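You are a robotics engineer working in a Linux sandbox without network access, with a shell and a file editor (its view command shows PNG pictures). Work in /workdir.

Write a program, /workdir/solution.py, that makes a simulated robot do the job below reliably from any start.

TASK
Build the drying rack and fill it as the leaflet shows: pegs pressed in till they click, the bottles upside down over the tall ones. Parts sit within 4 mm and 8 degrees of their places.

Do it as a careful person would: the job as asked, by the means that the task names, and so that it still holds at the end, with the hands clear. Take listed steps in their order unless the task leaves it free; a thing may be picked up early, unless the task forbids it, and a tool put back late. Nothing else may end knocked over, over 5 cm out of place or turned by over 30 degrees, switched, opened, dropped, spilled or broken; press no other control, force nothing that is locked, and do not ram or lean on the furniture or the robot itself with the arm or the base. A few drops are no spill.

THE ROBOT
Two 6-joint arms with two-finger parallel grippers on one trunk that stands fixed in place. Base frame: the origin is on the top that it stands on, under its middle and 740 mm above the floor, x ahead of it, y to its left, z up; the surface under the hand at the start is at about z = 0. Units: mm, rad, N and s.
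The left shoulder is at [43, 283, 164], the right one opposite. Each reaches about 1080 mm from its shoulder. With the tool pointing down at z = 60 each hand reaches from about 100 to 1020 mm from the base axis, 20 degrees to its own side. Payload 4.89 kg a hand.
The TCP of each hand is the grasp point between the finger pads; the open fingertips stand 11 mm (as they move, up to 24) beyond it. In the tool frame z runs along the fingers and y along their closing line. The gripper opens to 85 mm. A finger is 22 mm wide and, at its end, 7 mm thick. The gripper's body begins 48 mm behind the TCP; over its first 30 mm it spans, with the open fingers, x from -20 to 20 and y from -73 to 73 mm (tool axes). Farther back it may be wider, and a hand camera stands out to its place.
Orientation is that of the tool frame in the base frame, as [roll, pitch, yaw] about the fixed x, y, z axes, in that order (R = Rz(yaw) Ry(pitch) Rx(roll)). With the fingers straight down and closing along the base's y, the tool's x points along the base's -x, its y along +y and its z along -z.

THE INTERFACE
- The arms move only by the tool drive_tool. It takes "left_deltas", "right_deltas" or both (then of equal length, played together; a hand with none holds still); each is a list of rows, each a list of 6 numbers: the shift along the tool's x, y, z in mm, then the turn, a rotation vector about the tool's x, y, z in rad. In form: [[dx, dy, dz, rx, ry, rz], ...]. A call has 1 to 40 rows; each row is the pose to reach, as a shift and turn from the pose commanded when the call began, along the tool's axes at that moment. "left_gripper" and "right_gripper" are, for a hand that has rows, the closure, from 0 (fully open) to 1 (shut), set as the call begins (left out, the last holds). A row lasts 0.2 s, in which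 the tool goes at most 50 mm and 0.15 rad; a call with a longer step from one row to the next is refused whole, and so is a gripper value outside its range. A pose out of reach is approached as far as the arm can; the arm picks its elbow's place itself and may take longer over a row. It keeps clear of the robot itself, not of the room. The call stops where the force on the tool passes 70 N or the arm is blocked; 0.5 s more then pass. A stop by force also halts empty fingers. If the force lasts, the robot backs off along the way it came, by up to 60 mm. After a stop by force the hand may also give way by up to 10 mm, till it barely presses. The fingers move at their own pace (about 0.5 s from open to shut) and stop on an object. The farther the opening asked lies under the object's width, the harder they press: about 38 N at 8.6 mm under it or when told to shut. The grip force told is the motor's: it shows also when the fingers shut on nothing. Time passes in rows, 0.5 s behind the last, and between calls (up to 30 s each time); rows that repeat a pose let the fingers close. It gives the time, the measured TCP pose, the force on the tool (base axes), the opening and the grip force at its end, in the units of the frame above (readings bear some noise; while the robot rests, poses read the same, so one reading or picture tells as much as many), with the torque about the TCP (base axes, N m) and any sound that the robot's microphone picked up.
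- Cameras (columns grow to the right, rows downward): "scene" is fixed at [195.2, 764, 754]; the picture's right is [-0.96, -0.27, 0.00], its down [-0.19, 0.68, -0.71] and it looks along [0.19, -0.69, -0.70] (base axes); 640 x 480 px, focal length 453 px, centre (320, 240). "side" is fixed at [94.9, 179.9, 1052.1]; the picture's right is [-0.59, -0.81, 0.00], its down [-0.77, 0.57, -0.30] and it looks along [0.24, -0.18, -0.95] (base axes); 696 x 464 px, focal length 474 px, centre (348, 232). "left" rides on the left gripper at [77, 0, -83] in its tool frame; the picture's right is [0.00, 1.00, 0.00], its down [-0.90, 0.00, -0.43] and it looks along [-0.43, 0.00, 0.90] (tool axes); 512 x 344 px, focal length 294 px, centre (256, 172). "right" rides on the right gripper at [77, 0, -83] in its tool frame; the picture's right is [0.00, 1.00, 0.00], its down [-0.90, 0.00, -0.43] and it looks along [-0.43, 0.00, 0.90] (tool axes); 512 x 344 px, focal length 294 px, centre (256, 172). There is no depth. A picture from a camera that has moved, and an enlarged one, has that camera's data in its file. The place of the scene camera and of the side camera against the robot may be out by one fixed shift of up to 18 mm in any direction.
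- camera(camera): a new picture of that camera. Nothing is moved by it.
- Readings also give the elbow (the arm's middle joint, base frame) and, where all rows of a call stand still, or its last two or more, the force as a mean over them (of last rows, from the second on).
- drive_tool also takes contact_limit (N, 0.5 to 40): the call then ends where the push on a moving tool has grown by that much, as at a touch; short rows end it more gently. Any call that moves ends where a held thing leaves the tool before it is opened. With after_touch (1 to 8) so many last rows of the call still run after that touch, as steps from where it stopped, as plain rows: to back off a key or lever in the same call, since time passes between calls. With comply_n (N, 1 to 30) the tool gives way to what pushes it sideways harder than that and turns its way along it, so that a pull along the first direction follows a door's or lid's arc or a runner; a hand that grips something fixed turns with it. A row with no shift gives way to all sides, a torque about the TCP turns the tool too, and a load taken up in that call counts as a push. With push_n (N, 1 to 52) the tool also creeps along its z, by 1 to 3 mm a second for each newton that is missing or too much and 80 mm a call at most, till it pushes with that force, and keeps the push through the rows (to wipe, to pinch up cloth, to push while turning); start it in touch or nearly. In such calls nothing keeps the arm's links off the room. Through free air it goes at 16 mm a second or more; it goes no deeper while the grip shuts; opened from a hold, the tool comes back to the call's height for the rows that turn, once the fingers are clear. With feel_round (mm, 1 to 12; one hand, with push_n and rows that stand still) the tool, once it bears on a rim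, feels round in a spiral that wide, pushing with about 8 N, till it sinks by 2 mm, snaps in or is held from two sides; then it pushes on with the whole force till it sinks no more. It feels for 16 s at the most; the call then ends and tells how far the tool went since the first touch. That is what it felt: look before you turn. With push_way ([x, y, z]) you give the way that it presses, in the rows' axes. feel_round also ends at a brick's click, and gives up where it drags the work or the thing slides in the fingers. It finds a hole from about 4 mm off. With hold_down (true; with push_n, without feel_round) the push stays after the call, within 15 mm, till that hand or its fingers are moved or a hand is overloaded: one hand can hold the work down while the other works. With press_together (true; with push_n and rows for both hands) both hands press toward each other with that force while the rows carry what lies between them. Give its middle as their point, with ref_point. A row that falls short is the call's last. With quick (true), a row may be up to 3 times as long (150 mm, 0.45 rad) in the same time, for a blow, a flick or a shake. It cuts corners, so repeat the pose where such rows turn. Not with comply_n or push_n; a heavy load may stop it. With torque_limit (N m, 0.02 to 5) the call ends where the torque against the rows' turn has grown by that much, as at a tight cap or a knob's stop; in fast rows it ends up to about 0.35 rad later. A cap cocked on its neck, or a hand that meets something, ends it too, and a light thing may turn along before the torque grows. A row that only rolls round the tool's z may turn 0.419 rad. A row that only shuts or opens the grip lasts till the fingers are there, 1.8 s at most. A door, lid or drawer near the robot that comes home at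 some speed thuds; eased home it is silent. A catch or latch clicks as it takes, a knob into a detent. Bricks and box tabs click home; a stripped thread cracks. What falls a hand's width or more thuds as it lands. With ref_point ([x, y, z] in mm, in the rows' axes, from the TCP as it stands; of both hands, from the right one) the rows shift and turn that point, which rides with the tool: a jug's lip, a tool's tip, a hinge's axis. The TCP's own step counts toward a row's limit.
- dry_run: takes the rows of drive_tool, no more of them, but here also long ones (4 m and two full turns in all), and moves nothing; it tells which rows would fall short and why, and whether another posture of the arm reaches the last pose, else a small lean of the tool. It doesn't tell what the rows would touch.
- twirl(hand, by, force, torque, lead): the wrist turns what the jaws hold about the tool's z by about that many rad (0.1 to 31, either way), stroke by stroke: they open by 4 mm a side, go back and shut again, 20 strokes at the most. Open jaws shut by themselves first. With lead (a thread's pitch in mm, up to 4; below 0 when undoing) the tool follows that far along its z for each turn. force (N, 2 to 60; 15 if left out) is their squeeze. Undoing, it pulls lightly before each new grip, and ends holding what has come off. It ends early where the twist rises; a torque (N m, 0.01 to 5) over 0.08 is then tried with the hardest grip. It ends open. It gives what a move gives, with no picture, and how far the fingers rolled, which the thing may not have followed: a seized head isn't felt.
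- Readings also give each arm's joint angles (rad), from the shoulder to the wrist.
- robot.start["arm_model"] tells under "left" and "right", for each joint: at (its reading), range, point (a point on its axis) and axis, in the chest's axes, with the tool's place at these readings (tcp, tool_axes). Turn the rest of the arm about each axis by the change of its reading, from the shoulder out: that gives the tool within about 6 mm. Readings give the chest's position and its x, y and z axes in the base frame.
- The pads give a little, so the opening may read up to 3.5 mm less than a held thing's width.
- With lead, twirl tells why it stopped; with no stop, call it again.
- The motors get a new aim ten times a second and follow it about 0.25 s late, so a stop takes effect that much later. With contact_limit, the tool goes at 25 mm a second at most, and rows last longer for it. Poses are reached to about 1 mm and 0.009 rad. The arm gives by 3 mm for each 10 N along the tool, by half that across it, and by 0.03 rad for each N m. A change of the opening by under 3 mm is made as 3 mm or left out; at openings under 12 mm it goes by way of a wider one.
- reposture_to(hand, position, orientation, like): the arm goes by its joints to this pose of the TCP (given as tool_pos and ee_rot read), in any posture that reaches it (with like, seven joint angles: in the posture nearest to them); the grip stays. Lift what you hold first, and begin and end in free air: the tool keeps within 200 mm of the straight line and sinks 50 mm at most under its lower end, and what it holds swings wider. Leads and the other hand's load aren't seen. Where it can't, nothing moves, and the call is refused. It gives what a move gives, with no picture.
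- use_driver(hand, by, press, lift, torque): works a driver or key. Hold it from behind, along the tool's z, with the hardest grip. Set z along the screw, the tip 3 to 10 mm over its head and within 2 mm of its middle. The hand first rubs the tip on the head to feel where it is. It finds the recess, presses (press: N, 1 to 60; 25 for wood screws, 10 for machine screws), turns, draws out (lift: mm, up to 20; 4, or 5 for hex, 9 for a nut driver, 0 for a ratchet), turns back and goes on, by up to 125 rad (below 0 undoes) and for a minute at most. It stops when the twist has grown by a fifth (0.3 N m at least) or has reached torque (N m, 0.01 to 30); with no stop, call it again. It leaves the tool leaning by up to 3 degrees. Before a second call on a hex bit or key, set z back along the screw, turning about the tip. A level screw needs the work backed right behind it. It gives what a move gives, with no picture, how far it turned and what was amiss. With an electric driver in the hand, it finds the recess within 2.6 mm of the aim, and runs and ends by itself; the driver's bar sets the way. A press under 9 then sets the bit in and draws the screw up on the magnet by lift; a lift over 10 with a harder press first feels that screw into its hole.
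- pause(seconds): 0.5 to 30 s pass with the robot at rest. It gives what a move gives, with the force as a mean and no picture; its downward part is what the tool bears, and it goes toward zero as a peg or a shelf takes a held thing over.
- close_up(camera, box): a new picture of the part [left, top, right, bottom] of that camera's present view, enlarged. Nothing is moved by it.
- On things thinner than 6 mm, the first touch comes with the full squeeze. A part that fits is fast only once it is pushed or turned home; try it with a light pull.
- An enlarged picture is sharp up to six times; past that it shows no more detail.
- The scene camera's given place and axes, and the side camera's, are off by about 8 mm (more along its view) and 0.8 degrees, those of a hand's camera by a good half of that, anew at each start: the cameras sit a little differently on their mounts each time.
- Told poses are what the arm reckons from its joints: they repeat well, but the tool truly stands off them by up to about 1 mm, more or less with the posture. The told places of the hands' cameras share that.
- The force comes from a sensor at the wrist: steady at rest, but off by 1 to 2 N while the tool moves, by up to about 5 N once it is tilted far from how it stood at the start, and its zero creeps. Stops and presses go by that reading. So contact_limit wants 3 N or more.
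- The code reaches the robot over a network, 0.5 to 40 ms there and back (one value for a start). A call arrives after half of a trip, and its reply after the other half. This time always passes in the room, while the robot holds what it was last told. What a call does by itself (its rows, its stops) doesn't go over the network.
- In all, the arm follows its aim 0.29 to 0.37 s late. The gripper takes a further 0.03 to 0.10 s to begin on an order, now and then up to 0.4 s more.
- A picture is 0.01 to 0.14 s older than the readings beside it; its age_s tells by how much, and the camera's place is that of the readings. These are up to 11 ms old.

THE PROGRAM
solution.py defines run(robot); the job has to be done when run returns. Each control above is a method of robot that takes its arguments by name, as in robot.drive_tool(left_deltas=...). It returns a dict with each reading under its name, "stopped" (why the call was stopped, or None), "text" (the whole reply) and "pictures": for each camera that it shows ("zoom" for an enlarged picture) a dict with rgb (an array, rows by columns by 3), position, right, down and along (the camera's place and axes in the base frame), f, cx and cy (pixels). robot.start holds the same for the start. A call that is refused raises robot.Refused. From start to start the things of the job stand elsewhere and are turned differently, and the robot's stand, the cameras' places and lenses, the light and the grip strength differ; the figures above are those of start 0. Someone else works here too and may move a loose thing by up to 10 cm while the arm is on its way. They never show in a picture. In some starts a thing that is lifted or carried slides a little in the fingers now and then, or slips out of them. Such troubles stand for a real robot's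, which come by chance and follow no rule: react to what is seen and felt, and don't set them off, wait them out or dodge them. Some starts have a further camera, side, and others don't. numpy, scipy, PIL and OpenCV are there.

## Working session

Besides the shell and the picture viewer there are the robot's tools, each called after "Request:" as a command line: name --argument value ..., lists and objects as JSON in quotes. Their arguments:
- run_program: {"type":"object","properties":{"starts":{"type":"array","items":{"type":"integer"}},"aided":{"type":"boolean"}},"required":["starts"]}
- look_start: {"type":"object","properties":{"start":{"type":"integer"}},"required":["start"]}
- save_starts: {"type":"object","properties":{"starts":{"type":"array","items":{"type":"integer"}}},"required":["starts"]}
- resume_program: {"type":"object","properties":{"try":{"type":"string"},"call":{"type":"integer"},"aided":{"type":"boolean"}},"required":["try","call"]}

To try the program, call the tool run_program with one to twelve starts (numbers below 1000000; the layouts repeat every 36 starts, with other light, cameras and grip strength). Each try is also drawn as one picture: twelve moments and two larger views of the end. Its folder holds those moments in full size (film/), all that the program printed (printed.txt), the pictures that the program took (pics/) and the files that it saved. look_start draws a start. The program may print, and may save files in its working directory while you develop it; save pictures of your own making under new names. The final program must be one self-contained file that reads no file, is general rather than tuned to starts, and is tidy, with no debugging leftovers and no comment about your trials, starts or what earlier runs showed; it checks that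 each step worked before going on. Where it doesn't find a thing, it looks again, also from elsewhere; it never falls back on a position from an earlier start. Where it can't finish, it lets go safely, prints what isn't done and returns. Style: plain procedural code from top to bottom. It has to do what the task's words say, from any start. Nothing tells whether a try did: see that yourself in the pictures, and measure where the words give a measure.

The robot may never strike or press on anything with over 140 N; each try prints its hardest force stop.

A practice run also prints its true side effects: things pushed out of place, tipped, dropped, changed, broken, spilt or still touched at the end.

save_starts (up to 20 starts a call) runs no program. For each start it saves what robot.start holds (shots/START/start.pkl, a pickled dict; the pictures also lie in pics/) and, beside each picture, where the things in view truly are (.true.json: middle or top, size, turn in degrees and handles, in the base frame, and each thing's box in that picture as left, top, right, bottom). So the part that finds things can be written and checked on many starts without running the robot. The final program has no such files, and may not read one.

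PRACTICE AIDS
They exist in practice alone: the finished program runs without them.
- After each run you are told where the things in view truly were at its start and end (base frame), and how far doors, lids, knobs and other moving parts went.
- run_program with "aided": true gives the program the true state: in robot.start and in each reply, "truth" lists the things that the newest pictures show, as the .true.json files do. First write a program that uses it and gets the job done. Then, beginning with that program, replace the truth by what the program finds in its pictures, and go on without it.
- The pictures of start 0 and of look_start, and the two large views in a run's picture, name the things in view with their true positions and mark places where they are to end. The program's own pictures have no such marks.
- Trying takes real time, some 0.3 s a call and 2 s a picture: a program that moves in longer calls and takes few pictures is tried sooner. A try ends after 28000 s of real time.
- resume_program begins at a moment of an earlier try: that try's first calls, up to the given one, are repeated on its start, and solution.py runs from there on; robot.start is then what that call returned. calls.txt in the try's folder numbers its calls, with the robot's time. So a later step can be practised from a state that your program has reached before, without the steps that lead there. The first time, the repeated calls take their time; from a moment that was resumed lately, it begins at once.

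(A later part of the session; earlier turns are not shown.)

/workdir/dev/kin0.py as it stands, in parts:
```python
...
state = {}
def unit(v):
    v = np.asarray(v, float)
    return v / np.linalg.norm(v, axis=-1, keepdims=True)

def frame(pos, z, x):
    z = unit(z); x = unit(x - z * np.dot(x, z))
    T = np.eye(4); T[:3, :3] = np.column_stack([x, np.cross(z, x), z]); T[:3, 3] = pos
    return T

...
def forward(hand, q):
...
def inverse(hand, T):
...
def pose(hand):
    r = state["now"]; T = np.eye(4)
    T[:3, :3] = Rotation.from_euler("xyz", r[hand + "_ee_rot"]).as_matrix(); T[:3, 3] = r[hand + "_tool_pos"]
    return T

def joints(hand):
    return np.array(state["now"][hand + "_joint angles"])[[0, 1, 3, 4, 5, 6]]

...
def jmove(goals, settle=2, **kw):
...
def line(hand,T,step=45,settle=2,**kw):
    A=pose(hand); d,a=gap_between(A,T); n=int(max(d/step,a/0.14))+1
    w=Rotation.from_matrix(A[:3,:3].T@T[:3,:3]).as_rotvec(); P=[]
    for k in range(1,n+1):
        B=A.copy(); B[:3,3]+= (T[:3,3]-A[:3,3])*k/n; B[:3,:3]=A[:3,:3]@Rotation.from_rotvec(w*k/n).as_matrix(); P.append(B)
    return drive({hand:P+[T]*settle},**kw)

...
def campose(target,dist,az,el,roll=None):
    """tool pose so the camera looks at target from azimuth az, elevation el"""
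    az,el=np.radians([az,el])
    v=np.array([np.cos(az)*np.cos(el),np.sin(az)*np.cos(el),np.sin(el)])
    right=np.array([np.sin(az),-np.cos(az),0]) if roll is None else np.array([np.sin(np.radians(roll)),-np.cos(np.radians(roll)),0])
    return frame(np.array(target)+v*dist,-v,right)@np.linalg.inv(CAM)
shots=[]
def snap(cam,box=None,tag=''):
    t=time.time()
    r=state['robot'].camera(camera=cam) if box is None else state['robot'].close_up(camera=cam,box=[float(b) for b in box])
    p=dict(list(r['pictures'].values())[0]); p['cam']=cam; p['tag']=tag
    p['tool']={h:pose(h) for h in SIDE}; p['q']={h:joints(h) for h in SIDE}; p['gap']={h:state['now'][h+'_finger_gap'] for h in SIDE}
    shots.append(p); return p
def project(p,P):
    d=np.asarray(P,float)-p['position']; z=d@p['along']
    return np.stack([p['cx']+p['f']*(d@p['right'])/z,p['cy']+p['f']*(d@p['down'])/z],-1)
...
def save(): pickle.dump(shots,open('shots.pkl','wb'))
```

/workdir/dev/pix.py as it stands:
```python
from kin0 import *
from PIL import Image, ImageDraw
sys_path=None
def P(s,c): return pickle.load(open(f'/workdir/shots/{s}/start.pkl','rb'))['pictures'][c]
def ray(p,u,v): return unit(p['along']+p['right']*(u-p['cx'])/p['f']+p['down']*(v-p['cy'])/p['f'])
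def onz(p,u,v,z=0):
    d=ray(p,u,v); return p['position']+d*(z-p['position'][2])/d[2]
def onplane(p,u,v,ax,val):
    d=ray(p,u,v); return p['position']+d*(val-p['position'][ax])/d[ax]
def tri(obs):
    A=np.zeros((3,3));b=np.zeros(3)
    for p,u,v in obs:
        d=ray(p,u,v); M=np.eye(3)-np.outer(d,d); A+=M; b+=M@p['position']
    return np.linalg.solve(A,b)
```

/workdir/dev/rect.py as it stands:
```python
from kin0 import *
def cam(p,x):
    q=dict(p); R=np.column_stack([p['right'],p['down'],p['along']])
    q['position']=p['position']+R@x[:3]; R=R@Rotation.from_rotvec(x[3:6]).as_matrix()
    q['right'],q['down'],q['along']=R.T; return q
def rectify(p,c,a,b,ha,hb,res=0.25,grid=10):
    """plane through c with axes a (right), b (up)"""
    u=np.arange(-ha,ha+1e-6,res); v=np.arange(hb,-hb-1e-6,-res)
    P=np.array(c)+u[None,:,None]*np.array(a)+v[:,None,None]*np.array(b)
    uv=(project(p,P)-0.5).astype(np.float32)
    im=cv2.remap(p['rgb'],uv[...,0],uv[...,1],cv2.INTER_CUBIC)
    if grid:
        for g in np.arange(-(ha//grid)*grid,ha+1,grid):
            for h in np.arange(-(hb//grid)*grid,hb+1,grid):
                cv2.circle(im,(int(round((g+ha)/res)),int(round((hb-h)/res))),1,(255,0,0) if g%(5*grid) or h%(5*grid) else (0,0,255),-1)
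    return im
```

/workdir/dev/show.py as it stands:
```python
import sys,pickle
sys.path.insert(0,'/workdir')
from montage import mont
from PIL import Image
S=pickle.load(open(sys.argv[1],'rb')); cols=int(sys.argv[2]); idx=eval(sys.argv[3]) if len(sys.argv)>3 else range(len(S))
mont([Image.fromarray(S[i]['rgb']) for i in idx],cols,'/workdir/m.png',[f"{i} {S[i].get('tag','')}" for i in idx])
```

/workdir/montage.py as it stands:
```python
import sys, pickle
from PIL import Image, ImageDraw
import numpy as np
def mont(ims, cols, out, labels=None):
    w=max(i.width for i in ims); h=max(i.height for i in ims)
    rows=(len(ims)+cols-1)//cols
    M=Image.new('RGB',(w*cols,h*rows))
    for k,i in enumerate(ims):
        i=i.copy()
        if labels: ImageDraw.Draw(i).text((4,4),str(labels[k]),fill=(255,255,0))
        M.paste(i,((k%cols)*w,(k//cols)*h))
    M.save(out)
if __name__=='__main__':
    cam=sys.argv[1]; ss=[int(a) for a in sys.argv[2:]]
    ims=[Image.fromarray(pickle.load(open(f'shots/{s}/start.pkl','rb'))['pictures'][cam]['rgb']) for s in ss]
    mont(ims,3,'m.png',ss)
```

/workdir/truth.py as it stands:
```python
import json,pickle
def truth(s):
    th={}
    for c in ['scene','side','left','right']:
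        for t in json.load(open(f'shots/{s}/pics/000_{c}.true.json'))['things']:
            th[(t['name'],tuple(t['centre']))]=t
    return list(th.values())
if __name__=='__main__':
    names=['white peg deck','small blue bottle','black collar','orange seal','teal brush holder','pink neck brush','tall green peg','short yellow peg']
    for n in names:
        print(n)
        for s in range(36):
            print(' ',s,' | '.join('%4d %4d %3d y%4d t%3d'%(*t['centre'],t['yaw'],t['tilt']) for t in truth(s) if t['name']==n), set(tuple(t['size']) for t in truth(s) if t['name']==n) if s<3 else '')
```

View /workdir/m.png

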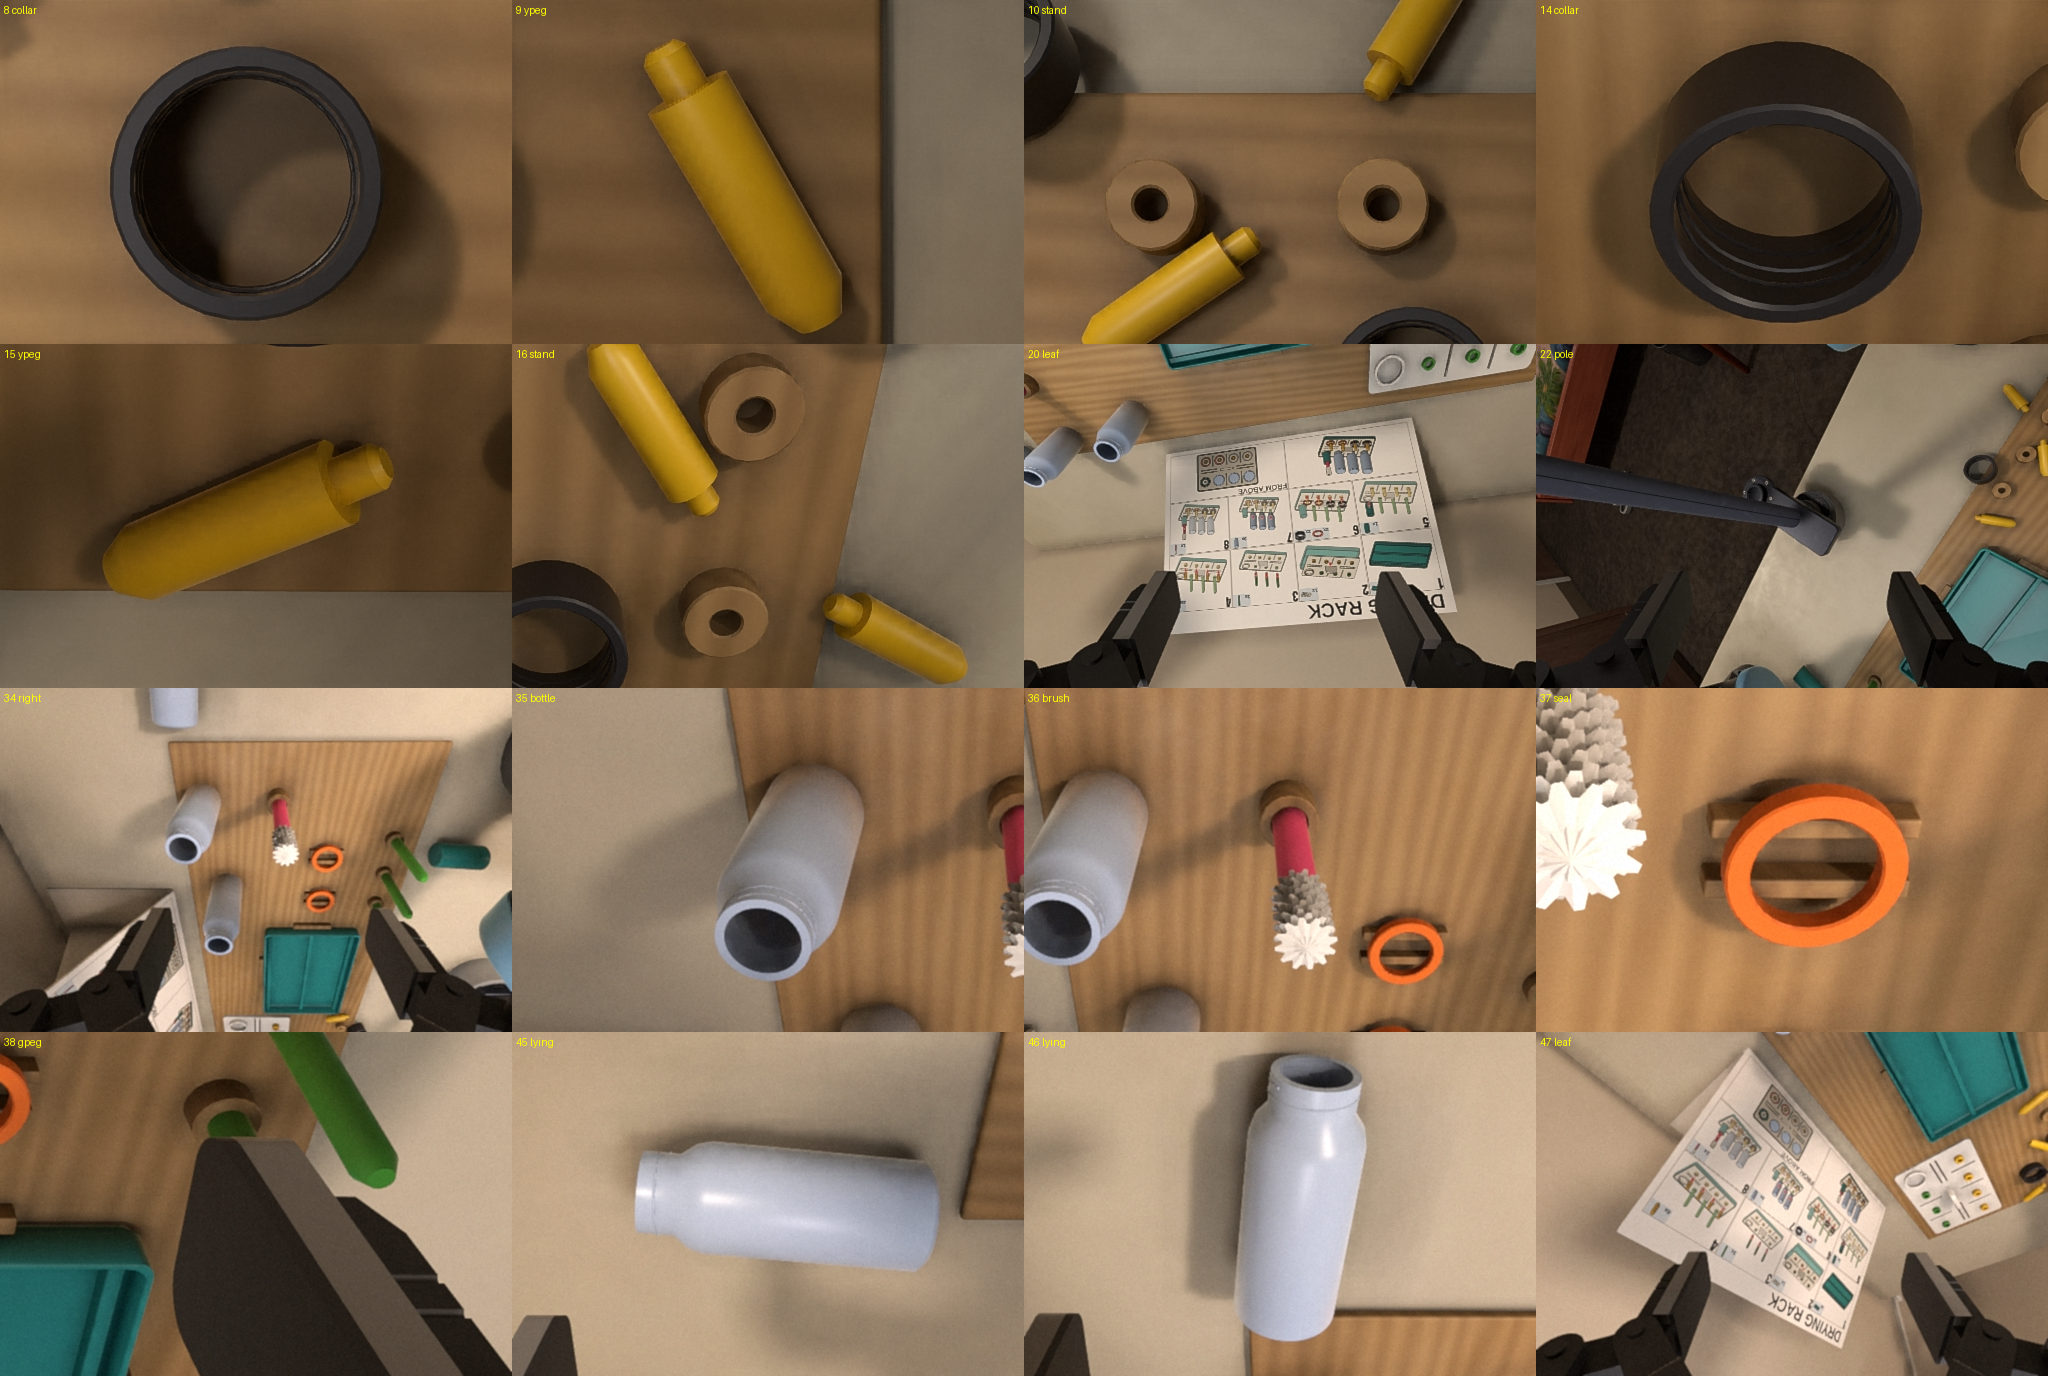

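```bash
cd /workdir; python3 dev/show.py runs/005_start24/shots.pkl 3 "[49,51,53,57,61,63,56,58,62]"
```

```text
(no output)
```

View /workdir/m.png

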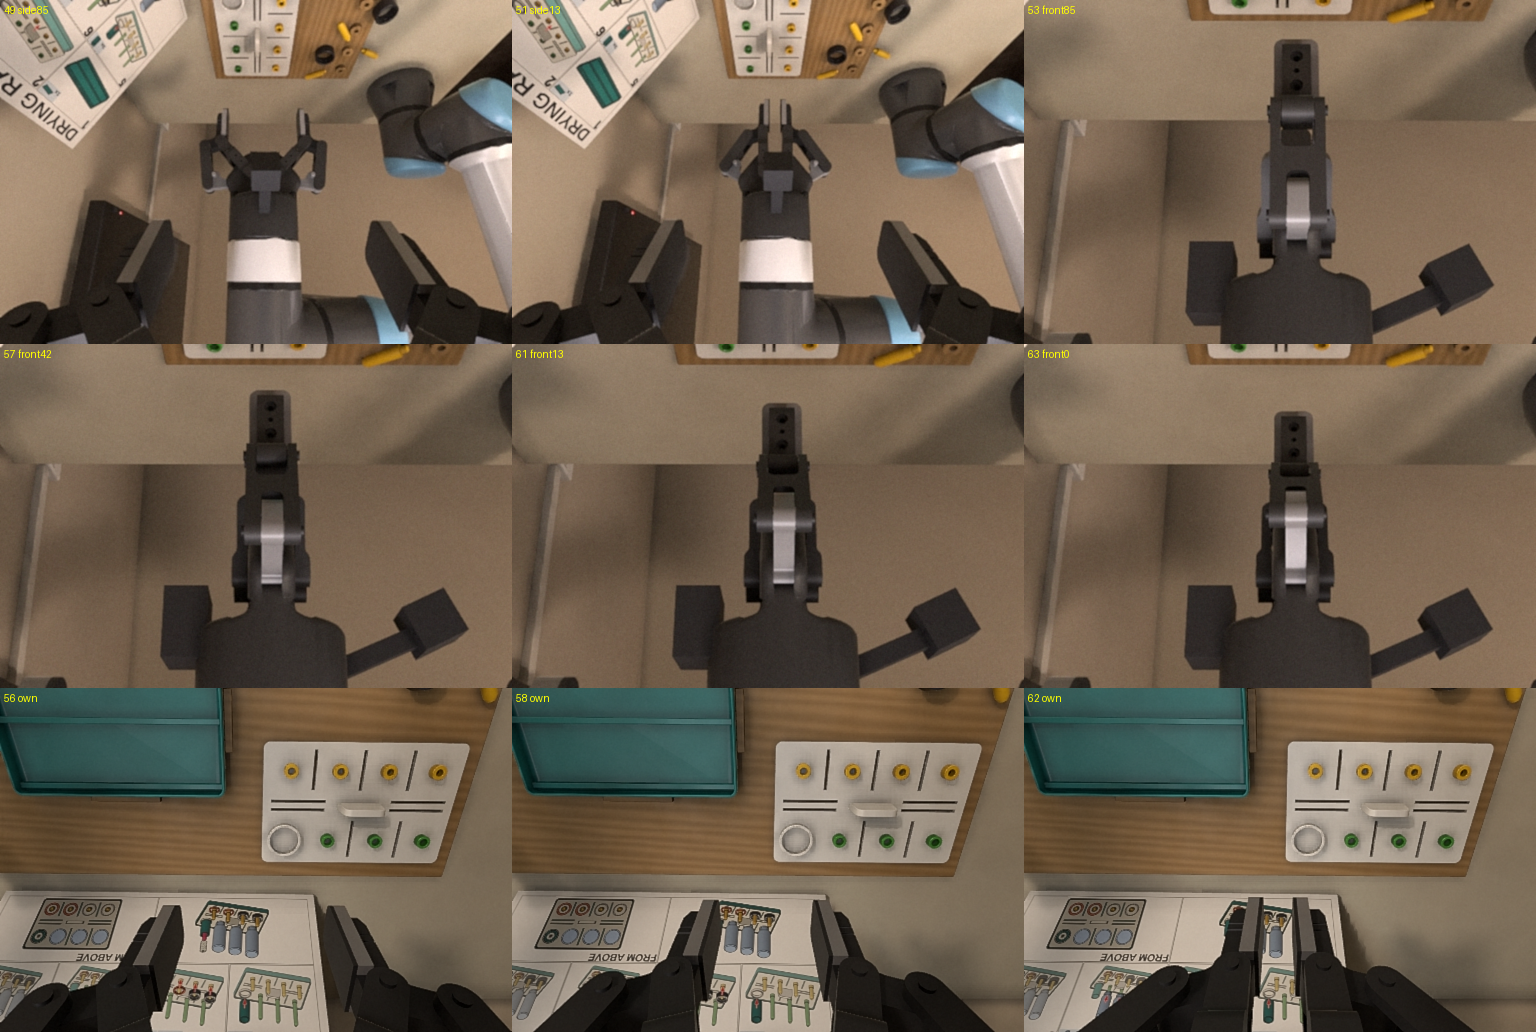

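```bash
cd /workdir/dev; cat > ba2.py <<'E'
from rect import *
from scipy.optimize import least_squares
import sys
S=[p for p in pickle.load(open('../runs/005_start24/shots.pkl','rb'))]
nom=np.array([[369,250+y,16] for y in (81,27,-27,-81)]+[[451,250+y,16] for y in (84,26,-32)],float)
obs=[]
for p in S:
    if p['tag'] not in('deckL',): continue
    im=p['rgb'].astype(np.float32)+3
    for i,P in enumerate(nom):
        u,v=project(p,P); r=int(p['f']*18/np.linalg.norm(P-p['position']))
        u,v=int(u),int(v)
        if u<r or v<r or u>511-r or v>343-r: continue
        c=cv2.resize(im[v-r:v+r,u-r:u+r],None,fx=4,fy=4,interpolation=cv2.INTER_CUBIC)
        w=np.median(c.reshape(-1,3),0); c=c/w
        sat=(c.max(2)-c.min(2))/c.max(2)
        m=(sat>0.5*np.percentile(sat,95)).astype(np.uint8)
        cs=max(cv2.findContours(m,cv2.RETR_EXTERNAL,cv2.CHAIN_APPROX_NONE)[0],key=cv2.contourArea)
        M=cv2.moments(cv2.convexHull(cs))
        obs.append((p,i,np.array([u-r+(M['m10']/M['m00']+.5)/4,v-r+(M['m01']/M['m00']+.5)/4])))
np.set_printoptions(precision=3,suppress=True,linewidth=150)
def proj2(p,P,k,fs):
    d=P-p['position']; n=np.array([d@p['right'],d@p['down']])/(d@p['along'])
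    return np.array([p['cx'],p['cy']])+p['f']*fs*n*(1+k*(n@n))
for usek,usef in ((1,1),(0,1),(0,0)):
  def res2(x):
    P=x[8:].reshape(-1,3)
    return np.concatenate([(proj2(cam(p,x),P[i],usek*x[6],1+usef*x[7])-uv)*np.linalg.norm(P[i]-p['position'])/p['f'] for p,i,uv in obs])
  r=least_squares(res2,np.r_[np.zeros(8),nom.ravel()],loss='soft_l1',f_scale=.3)
  print(r.x[:8]); print(r.x[8:].reshape(-1,3)); print(np.std(r.fun)); 
np.save('cal24L.npy',r.x[:6])
for p in S[:8]+S[23:29]:
    R=np.column_stack([p['right'],p['down'],p['along']]); C=np.eye(4); C[:3,:3]=R; C[:3,3]=p['position']
    d=np.linalg.inv(p['tool'][p['cam']])@C; print(d[:3,3],d[:3,2],p['f'],p['cx'],p['cy'], np.round(forward(p['cam'],p['q'][p['cam']])[:3,3]-p['tool'][p['cam']][:3,3],1))
E
python3 ba2.py
```

```text
[  1.571  -0.583 -11.156   0.004   0.004  -0.001   0.062   0.006]
[[368.538 331.279  15.397]
 [368.245 277.472  15.608]
 [368.123 223.318  15.691]
 [368.156 169.538  15.628]
 [450.305 333.95   15.522]
 [450.44  276.23   15.527]
 [450.304 218.116  15.605]]
0.12183001673645939
[ 1.564 -0.605 -8.972  0.004  0.004 -0.002 50.38   0.006]
[[368.576 331.137  15.443]
 [368.447 277.329  15.594]
 [368.335 223.452  15.679]
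 [368.219 169.67   15.695]
 [450.261 333.868  15.455]
 [450.245 276.115  15.461]
 [450.132 218.279  15.541]]
0.12719344195195756
[ 1.557 -0.63  -9.104  0.004  0.004 -0.002  2.265 30.584]
[[368.287 331.606  15.523]
 [368.182 277.487  15.631]
 [368.082 223.282  15.717]
 [367.967 169.193  15.794]
 [450.47  334.405  15.533]
 [450.49  276.295  15.503]
 [450.389 218.086  15.589]]
0.12786707038989553
[ 77.424  -1.106 -82.474] [-0.431 -0.001  0.902] 386.9 255.8 172.2 [0.7 0.1 0.5]
[ 77.291  -1.006 -82.426] [-0.431 -0.001  0.902] 644.7 256.8 173.8 [-0.3 -0.1 -0.1]
[ 77.386  -1.247 -82.207] [-0.432 -0.     0.902] 360.3 255.4 170.4 [-0.   0.2 -0.5]
[ 77.364  -0.913 -82.485] [-0.432 -0.001  0.902] 600.9 256.8 172.2 [ 0.1 -0.1 -0.4]
[ 77.121  -1.471 -82.423] [-0.432  0.001  0.902] 430.0 254.9 171.9 [-0.2 -0.4 -0.2]
[ 77.092  -1.209 -82.882] [-0.429 -0.001  0.903] 429.3 254.9 171.2 [0.2 0.2 0.6]
[ 77.445  -0.955 -82.104] [-0.431 -0.004  0.902] 388.2 256.5 172.9 [-0.3 -0.  -0.3]
[ 77.192  -1.121 -82.539] [-0.432  0.001  0.902] 385.8 255.7 171.1 [ 0.3 -0.3  0.4]
[ 76.996   0.414 -82.049] [-0.433 -0.001  0.901] 397.4 257.2 172.7 [-0.1 -0.2  0.2]
[ 77.084   0.352 -81.671] [-0.432 -0.     0.902] 595.0 255.2 171.1 [-0.3  0.1 -0.1]
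[ 77.112   0.731 -82.012] [-0.431 -0.003  0.903] 384.1 256.5 171.1 [ 0.1 -0.3  0.1]
[ 76.735  -0.059 -81.956] [-0.43  -0.002  0.903] 396.8 254.7 171.3 [ 0.2 -0.   0.4]
[ 76.745   0.387 -81.884] [-0.431  0.002  0.902] 396.8 256.5 170.9 [ 0.2 -0.  -0. ]
[ 76.982   0.558 -82.073] [-0.432 -0.001  0.902] 397.3 256.1 172.7 [-0.   0.1 -0.1]
```

```bash
cd /workdir/dev; python3 - <<'E'
from rect import *
from PIL import Image
S=pickle.load(open('../runs/005_start24/shots.pkl','rb'))
ims=[]
for i in (61,):
    p=S[i]; T=p['tool']['left']; ims.append(rectify(p,T[:3,3]-50*T[:3,2]+20*T[:3,0],T[:3,0],-T[:3,2],100,100,0.3))
for i in (49,50,51):
    p=S[i]; T=p['tool']['left']; ims.append(rectify(p,T[:3,3]-50*T[:3,2],T[:3,1],-T[:3,2],80,100,0.3))
Image.fromarray(np.hstack(ims)).save('../m.png')
E
```

```text
(no output)
```

View /workdir/m.png

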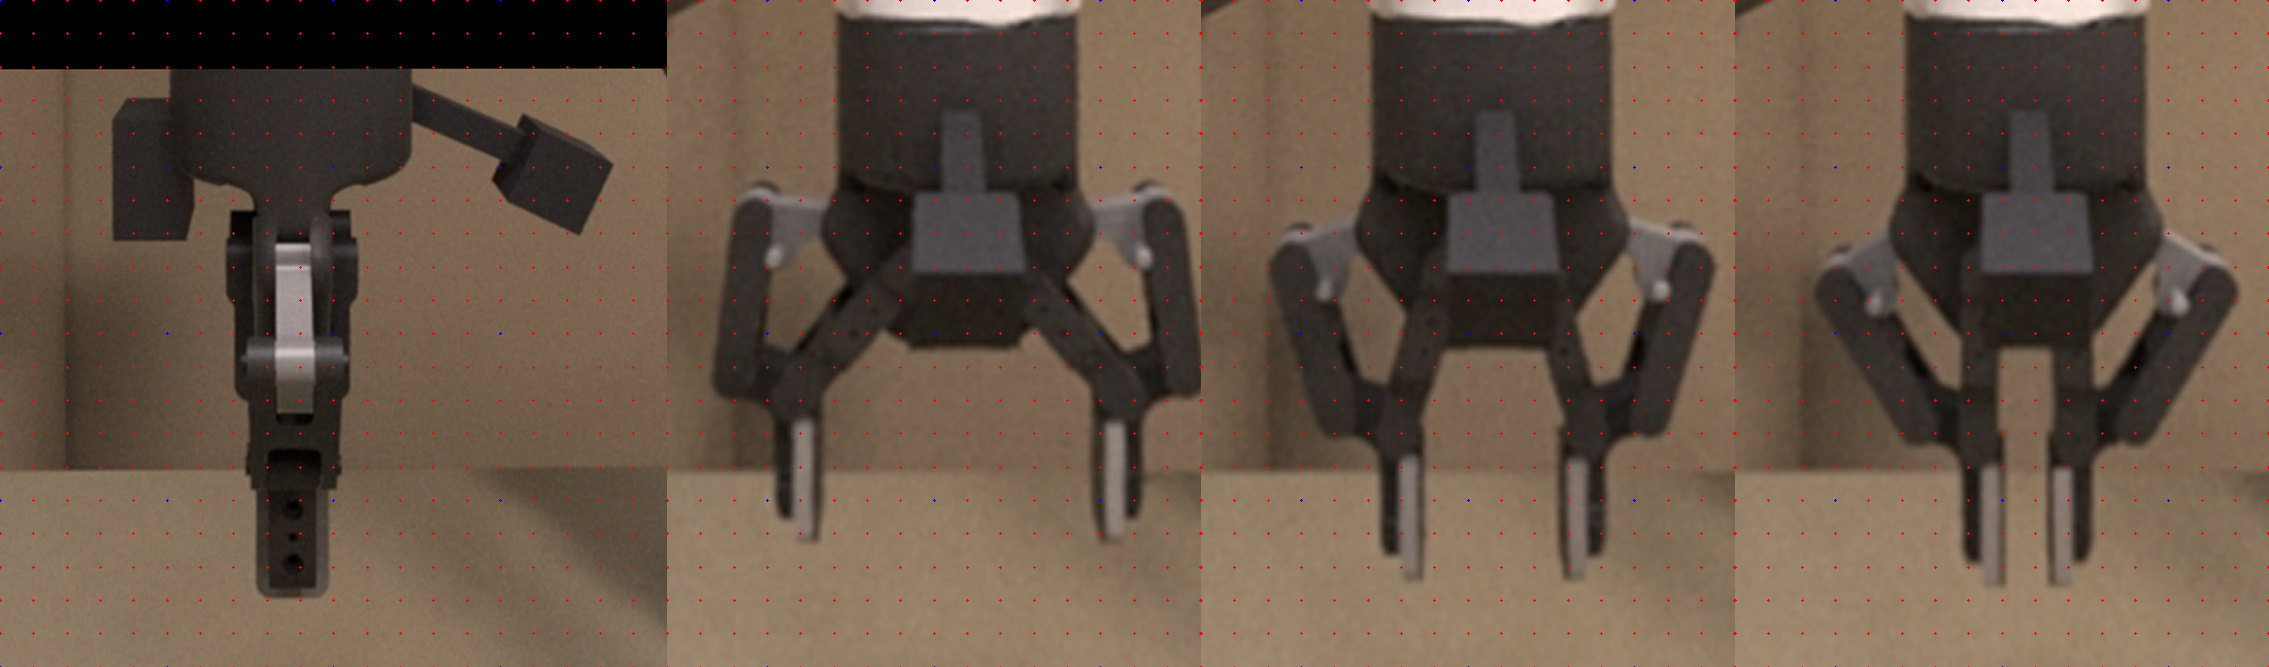

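```bash
cd /workdir/dev
python3 - <<'E'
from rect import *
from PIL import Image
from pix import onz,tri,ray,onplane
np.set_printoptions(precision=1,suppress=True,linewidth=150)
S=pickle.load(open('../runs/005_start24/shots.pkl','rb')); x=np.load('cal24L.npy')
C=lambda i: cam(S[i],x)
print('peg',[onz(C(9),u-512,v,12.3) for u,v in [(662,46),(688,93),(812,328),(648,113),(727,72),(765,308),(841,275),(645,65),(692,52)]])
print('stand',[onz(C(10),u-1024,v,16) for u,v in [(1149,204),(1381,204),(1337,204),(1427,204),(1364,204),(1399,204)]], 'edge',onz(C(10),200,94,6),onz(C(9),881-512,100,6))
print('stand tri',tri([(C(10),1149-1024,204),(C(16),755-512,414-344)]),tri([(C(10),1381-1024,204),(C(16),726-512,622-344)]))
print('collar',[onz(C(8),u,v,24) for u,v in [(110,183),(381,183),(246,46),(246,320),(130,183),(361,183),(138,183)]])
print('leaflet',[onz(C(20),u-1024,v-344,0) for u,v in [(1166,455),(1412,418)]], 'board',[onz(C(20),u-1024,v-344,6) for u,v in [(1024,468),(1500,383)]],[onz(C(62),u-1024,v-688,6) for u,v in [(1465,876),(1100,872)]])
ims=[rectify(C(22),[100,100,0],-Y,X,300,200,0.6,50), rectify(C(20),[560,-20,0],-Y,X,300,200,0.6,50)]
Image.fromarray(np.hstack(ims)).save('../m.png')
Image.fromarray(np.hstack([S[21]['rgb'],S[48]['rgb'],S[29]['rgb'],S[44]['rgb']])).save('../m2.png')
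E
```

```text
peg [array([256.7, 344.1,  12.3]), array([263.8, 348. ,  12.3]), array([299.4, 366.6,  12.3]), array([266.8, 341.9,  12.3]), array([260.7, 353.9,  12.3]), array([296.3, 359.5,  12.3]), array([291.4, 371. ,  12.3]), array([259.6, 341.5,  12.3]), array([257.6, 348.6,  12.3])]
stand [array([225. , 229.8,  16. ]), array([225.1, 284.8,  16. ]), array([225.1, 274.4,  16. ]), array([225.1, 295.7,  16. ]), array([225.1, 280.8,  16. ]), array([225.1, 289.1,  16. ])] edge [195.9 245.7   6. ] [264.8 379.5   6. ]
stand tri [224.9 229.7  15.7] [224.9 284.8  15.6]
collar [array([270. , 272.3,  24. ]), array([270.2, 311.6,  24. ]), array([250.2, 292.1,  24. ]), array([290., 292.,  24.]), array([270.1, 275.2,  24. ]), array([270.2, 308.7,  24. ]), array([270.1, 276.3,  24. ])]
leaflet [array([ 536.5, -213. ,    0. ]), array([539.4, 214.3,   0. ])] board [array([ 514.3, -477.7,    6. ]), array([501. , 333.4,   6. ])] [array([503.8, 378.4,   6. ]), array([ 501.9, -106.5,    6. ])]
```

View /workdir/m2.png

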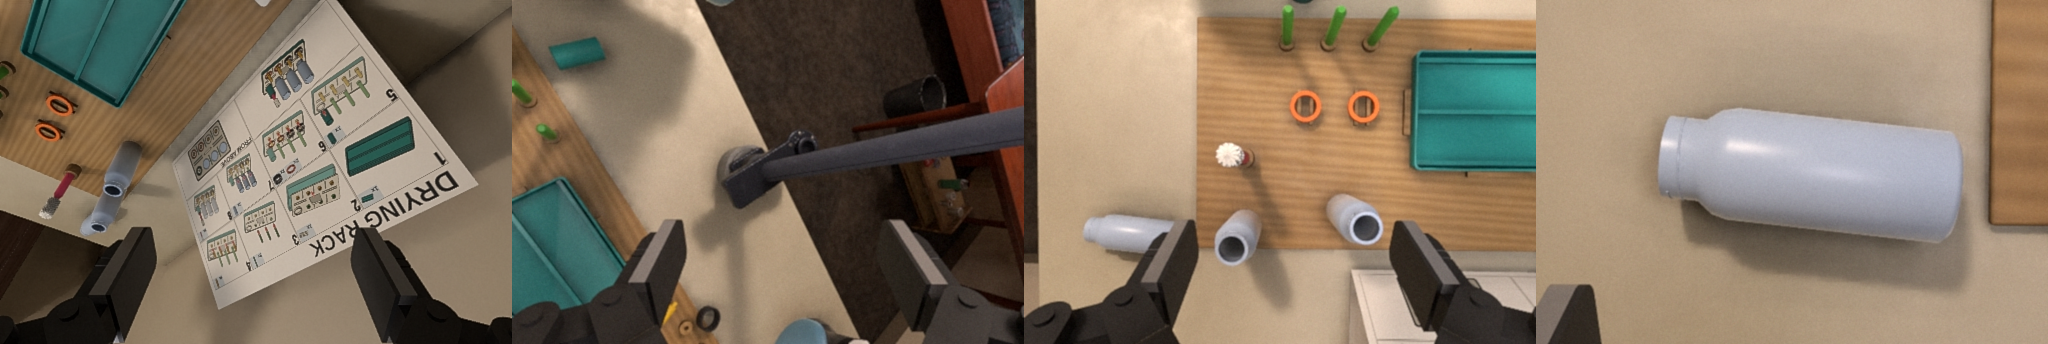

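```bash
cd /workdir/dev; python3 - <<'E'
from rect import *
from PIL import Image
from pix import onz,tri,ray,onplane
np.set_printoptions(precision=1,suppress=True,linewidth=150)
S=pickle.load(open('../runs/005_start24/shots.pkl','rb')); x=np.load('cal24L.npy')
C=lambda i: cam(S[i],x)
print('leaf top',tri([(C(20),1456-1024,612-344),(C(21),478,194)]),tri([(C(20),1163-1024,634-344),(C(21),219,309)]), 'bot',tri([(C(20),1412-1024,418-344),(C(21),345,3)]),tri([(C(20),1166-1024,455-344),(C(21),174,157)]))
print('pole foot',tri([(C(22),1800-1536,519-344),(S[48],765-512,171)]),'tip',tri([(C(22),1833-1536,544-344),(S[48],730-512,195)]),'tail',tri([(C(22),1755-1536,488-344),(S[48],805-512,143)]))
print([onplane(C(22),u-1536,v-344,1,0) for u,v in [(1800,519),(1680,496),(1537,473)]],[onplane(S[48],u-512,v,1,0) for u,v in [(765,171),(900,148),(1023,128)]])
# right camera by tray/truth positions
from scipy.optimize import least_squares
print('bottle',[onz(S[44],u-1536,v,21.5) for u,v in [(1668,155),(1955,186),(1672,116),(1665,196),(1697,119),(1690,200),(1732,109),(1722,220),(1945,131),(1935,241)]])
print('wall',[onz(C(20),u-1024,v-344,0) for u,v in [(1030,549),(1160,533),(1450,499),(1530,490)]])
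ims=[rectify(S[44],[483,-496,21.5],-Y,X,70,40,0.2,10), rectify(S[41],[382,-355,70],Z,unit(np.cross(Z,S[41]['along'])),70,40,0.2,10),rectify(S[43],[230,-190,50],Z,unit(np.cross(Z,S[43]['along'])),70,40,0.2,10)]
Image.fromarray(np.hstack(ims)).save('../m.png')
E
```

```text
leaf top [682.6 205.8 271.3] [ 683.7 -211.9  263.7] bot [561.7 219.  -18.8] [ 538.9 -216.5  -15.7]
pole foot [ 0.6  2.3 97.5] tip [ 72.7   0.7 107.2] tail [-105.8    3.1   87.5]
[array([ 1.9,  0. , 85.5]), array([-53.2,   0. , 287.6]), array([-76.7,   0. , 411.4])] [array([ -1.5,  -0. , 107.3]), array([-47.4,   0. , 317. ]), array([-66. ,   0. , 411.3])]
bottle [array([ 476.8, -542. ,   21.5]), array([ 488.1, -434.2,   21.5]), array([ 462.2, -540.5,   21.5]), array([ 492.2, -543.2,   21.5]), array([ 463.2, -531.1,   21.5]), array([ 493.7, -533.8,   21.5]), array([ 459.5, -518. ,   21.5]), array([ 501.2, -521.8,   21.5]), array([ 467.5, -438.2,   21.5]), array([ 508.9, -441.5,   21.5])]
wall [array([ 730.7, -654.9,    0. ]), array([ 731.7, -318.7,   -0. ]), array([738.3, 318.2,   0. ]), array([741. , 472.4,   0. ])]
```

View /workdir/m.png

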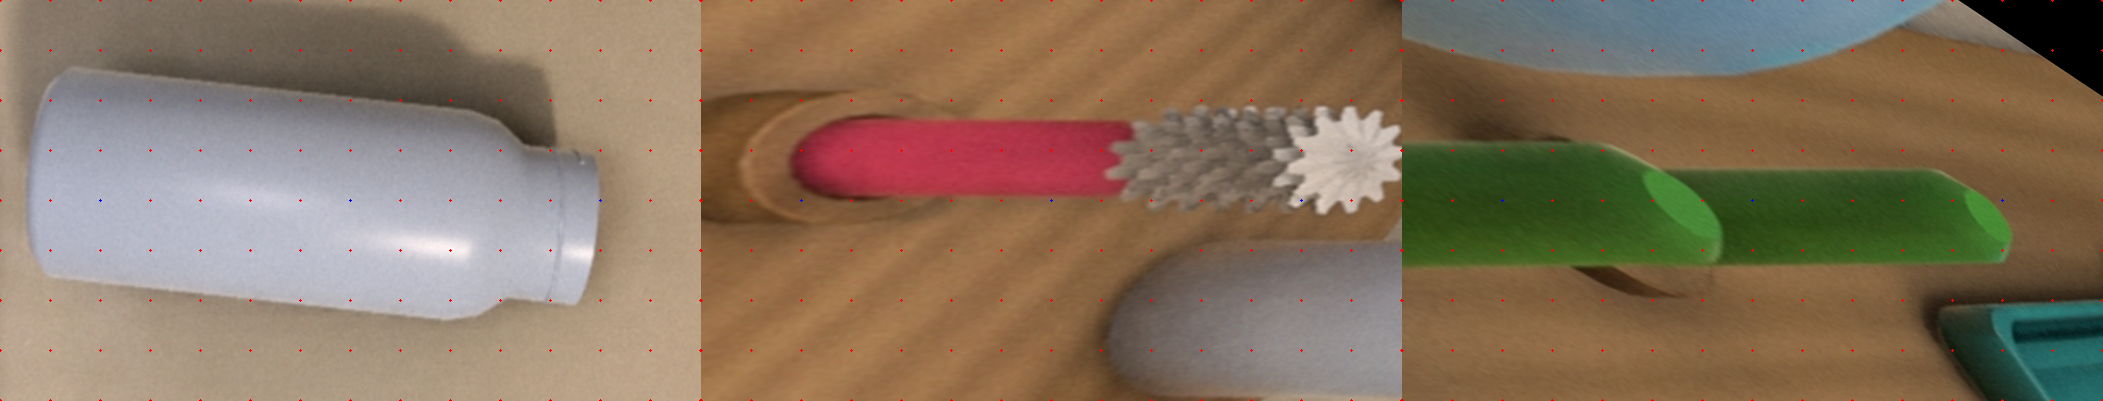

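```bash
cd /workdir/dev
cat > e3.py <<'E'
def rows(hand,P):
    D = np.linalg.inv(pose(hand)) @ np.array(P)
    return np.hstack([D[:, :3, 3], Rotation.from_matrix(D[:, :3, :3]).as_rotvec()]).tolist()
def dry(hand,P,tag):
    r=state['robot'].dry_run(**{hand+'_deltas':rows(hand,P)})
    print(tag,':',r['text'][:330].replace('\n',' | '))
def run(robot):
    state.update(robot=robot, now=robot.start)
    D=lambda p: frame(p,-Z,-X)
    jmove({'left':D([450,420,330]),'right':D([450,-420,330])})
    # room pictures
    for tgt,az in (([700,-650,350],150),([700,-650,350],110)):
        T=campose(tgt,480,az,25); print(inverse('right',T),T[:3,3]); jmove({'right':T}); snap('right',None,'shelf')
    jmove({'right':D([450,-420,330])})
    for tgt,az in (([700,450,350],200),([700,450,350],170)):
        T=campose(tgt,400,az,30); print(inverse('left',T),T[:3,3]); jmove({'left':T}); snap('left',None,'tv')
    jmove({'left':[-1.3,-0.3,1.87,1.57,1.57,0]})
    snap('side',None,'')
    jmove({'right':D([350,100,250])})
    line('right',pose('right'),right_gripper=0.75,settle=3)
    u=unit([1,-1,0])
    for name,x in (('camera out',u),('camera side',np.cross(Z,u)),('camera in',-u)):
        for z in (30,80):
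            dry('right',[frame([350,100,250],-Z,x),frame([250,230,z],-Z,x)]+[frame(np.array([60,420,z])+u*d,-Z,x) for d in np.arange(200,80,-5)],f'{name} z{z} rows3=200 step5')
    # hand to hand
    jmove({'right':D([450,-420,330])})
    a=unit([0.5,-0.866,0]); c=np.array([350,0,230.])
    jmove({'left':frame(c,a,Z)}); line('left',pose('left'),left_gripper=0.85,settle=3)
    jmove({'right':frame(c+a*150,-a,np.cross(Z,a))}); 
    print(joints('left'),joints('right'))
    dry('right',[frame(c+a*d,-a,np.cross(Z,a)) for d in np.arange(120,20,-4)],'coaxial row1=120 step4')
    snap('right',None,'');snap('left',None,'')
    jmove({'right':frame(c+a*150+Z*100,-a-Z,-a+Z)}); 
    jmove({'right':frame(c+a*15+Z*130,-Z,a)}); 
    dry('right',[frame(c+a*d+Z*20,-Z,a) for d in np.arange(100,20,-4)],'perp row1=100 step4')
    save()
E
cat kin0.py e3.py > ../solution.py; python3 -c "
from kin0 import *
np.set_printoptions(precision=2,suppress=True)
for h,a in (('right',([700,-650,350],480,150,25)),('right',([700,-650,350],480,110,25)),('left',([700,450,350],400,200,30)),('left',([700,450,350],400,170,30))):
    T=campose(*a); print(T[:3,3],T[:3,2],inverse(h,T))
a=unit([0.5,-0.866,0]); c=np.array([350,0,230.])
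print(inverse('left',frame(c,a,Z)),inverse('right',frame(c+a*150,-a,np.cross(Z,a))),inverse('right',frame(c+a*150+Z*100,-a-Z,-a+Z)),inverse('right',frame(c+a*15+Z*130,-Z,a)), forward('left',[-1.3,-0.3,1.87,1.57,1.57,0])[:3,3])
"
```

```text
[ 420.43 -488.59  537.83] [ 0.55 -0.32 -0.77] [-0.59 -0.64  1.8   1.85  1.53 -0.05]
[ 589.59 -346.65  537.83] [ 0.22 -0.6  -0.77] [0.17 0.08 1.17 1.4  2.25 1.34]
[478.29 369.3  525.25] [ 0.53  0.19 -0.82] [-0.13 -0.44  1.7   1.85  1.69  0.18]
[467.65 490.97 525.25] [ 0.56 -0.1  -0.82] [-0.82 -0.49  1.67  1.54  1.08 -0.9 ]
[0.37 0.57 2.56 4.7  0.9  3.14] [-0.11  0.38  1.82  0.62  0.63  1.57] [ 0.02 -0.06  1.74  1.23  0.9   0.91] [ 0.67 -0.01  1.55  1.54  1.57 -1.42] [287.32 737.15 328.33]
```

```bash
cd /workdir/dev; python3 - <<'E'
from kin0 import *
np.set_printoptions(precision=2,suppress=True,linewidth=150)
lo=np.array([-2.9,-1.6,0.3,-1.1,0.3,-3.0]);hi=np.array([2.9,1.9,2.6,4.7,2.8,3.0])
out=[]
for x in (250,300,350,400,450):
 for y in (-100,0,100):
  for z in (200,250,300):
   for az in range(30,151,15):
    for el in range(-45,46,15):
        a=-np.array([np.cos(np.radians(az))*np.cos(np.radians(el)),np.sin(np.radians(az))*np.cos(np.radians(el)),np.sin(np.radians(el))]); c=np.array([x,y,z])
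        ql=inverse('left',frame(c-a*45,a,X)); qr=inverse('right',frame(c+a*45,-a,X))
        m=min(np.min(np.minimum(q-lo,hi-q)[:5]) for q in (ql,qr))
        if m>0.05: out.append((m,x,y,z,az,el,ql[:5],qr[:5]))
out.sort(key=lambda o:-o[0]); print(len(out))
for o in out[:12]: print(np.round(o[0],2),*o[1:])
E
```

```text
1612
0.67 450 -100 300 150 45 [0.81 0.04 1.93 2.74 1.77] [ 0.15  1.    1.22 -0.26  1.12]
0.67 450 100 300 30 -45 [ 0.15  1.    1.22 -0.26  1.12] [0.81 0.04 1.93 2.74 1.77]
0.62 450 -100 300 135 45 [ 0.69 -0.    1.98  2.76  1.5 ] [ 0.08  0.93  1.38 -0.25  1.  ]
0.62 450 100 300 45 -45 [ 0.08  0.93  1.38 -0.25  1.  ] [ 0.69 -0.    1.98  2.76  1.5 ]
0.61 400 -100 300 150 45 [ 0.89 -0.01  1.99  2.73  1.83] [ 0.16  0.91  1.41 -0.16  1.11]
0.61 400 100 300 30 -45 [ 0.16  0.91  1.41 -0.16  1.11] [ 0.89 -0.01  1.99  2.73  1.83]
0.6 450 100 300 60 -45 [ 0.02  0.88  1.55 -0.27  0.9 ] [ 0.57 -0.02  1.99  2.7   1.24]
0.6 450 -100 300 120 45 [ 0.57 -0.02  1.99  2.7   1.24] [ 0.02  0.88  1.55 -0.27  0.9 ]
0.59 450 -100 250 150 45 [0.81 0.1  2.01 2.88 1.77] [ 0.15  1.08  1.21 -0.19  1.12]
0.59 450 100 250 30 -45 [ 0.15  1.08  1.21 -0.19  1.12] [0.81 0.1  2.01 2.88 1.77]
0.58 350 -100 300 150 45 [ 0.99 -0.05  2.02  2.7   1.89] [ 0.18  0.83  1.58 -0.08  1.1 ]
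0.58 350 100 300 30 -45 [ 0.18  0.83  1.58 -0.08  1.1 ] [ 0.99 -0.05  2.02  2.7   1.89]
```

```bash
cd /workdir/dev; python3 - <<'E'
s=open('e3.py').read()
i=s.index("    a=unit([0.5,-0.866,0])")
s=s[:i]+'''    a=-unit([np.cos(2.36)*.87,np.sin(2.36)*.87,.5]); c=np.array([350,0,330.])
    def spin(hand,p,z,k=0):
        c=[frame(p,z,np.cos(t)*np.cross(Z,z)+np.sin(t)*np.cross(z,np.cross(Z,z))) for t in np.arange(4)*np.pi/2]
        c=c[k::2]; return min(c,key=lambda T:abs(inverse(hand,T)[5]))
    TL=spin('left',c,a); jmove({'left':TL}); line('left',pose('left'),left_gripper=0.85,settle=3)
    TR=spin('right',c+a*150,-a,1); print(inverse('left',TL),inverse('right',TR)); jmove({'right':TR}); 
    dry('right',[frame(c+a*d,-a,TR[:3,0]) for d in np.arange(120,20,-4)],'coaxial row1=120 step4')
    snap('right',None,'');snap('left',None,''); snap('side',None,'')
    r=line('right',frame(c+a*54,-a,TR[:3,0]),step=10); print(r['text']); snap('right',None,'');snap('left',None,''); snap('side',None,'')
    line('right',TR)
    save()
'''
open('e3.py','w').write(s)
E
cat kin0.py e3.py > ../solution.py
```

```text
(no output)
```

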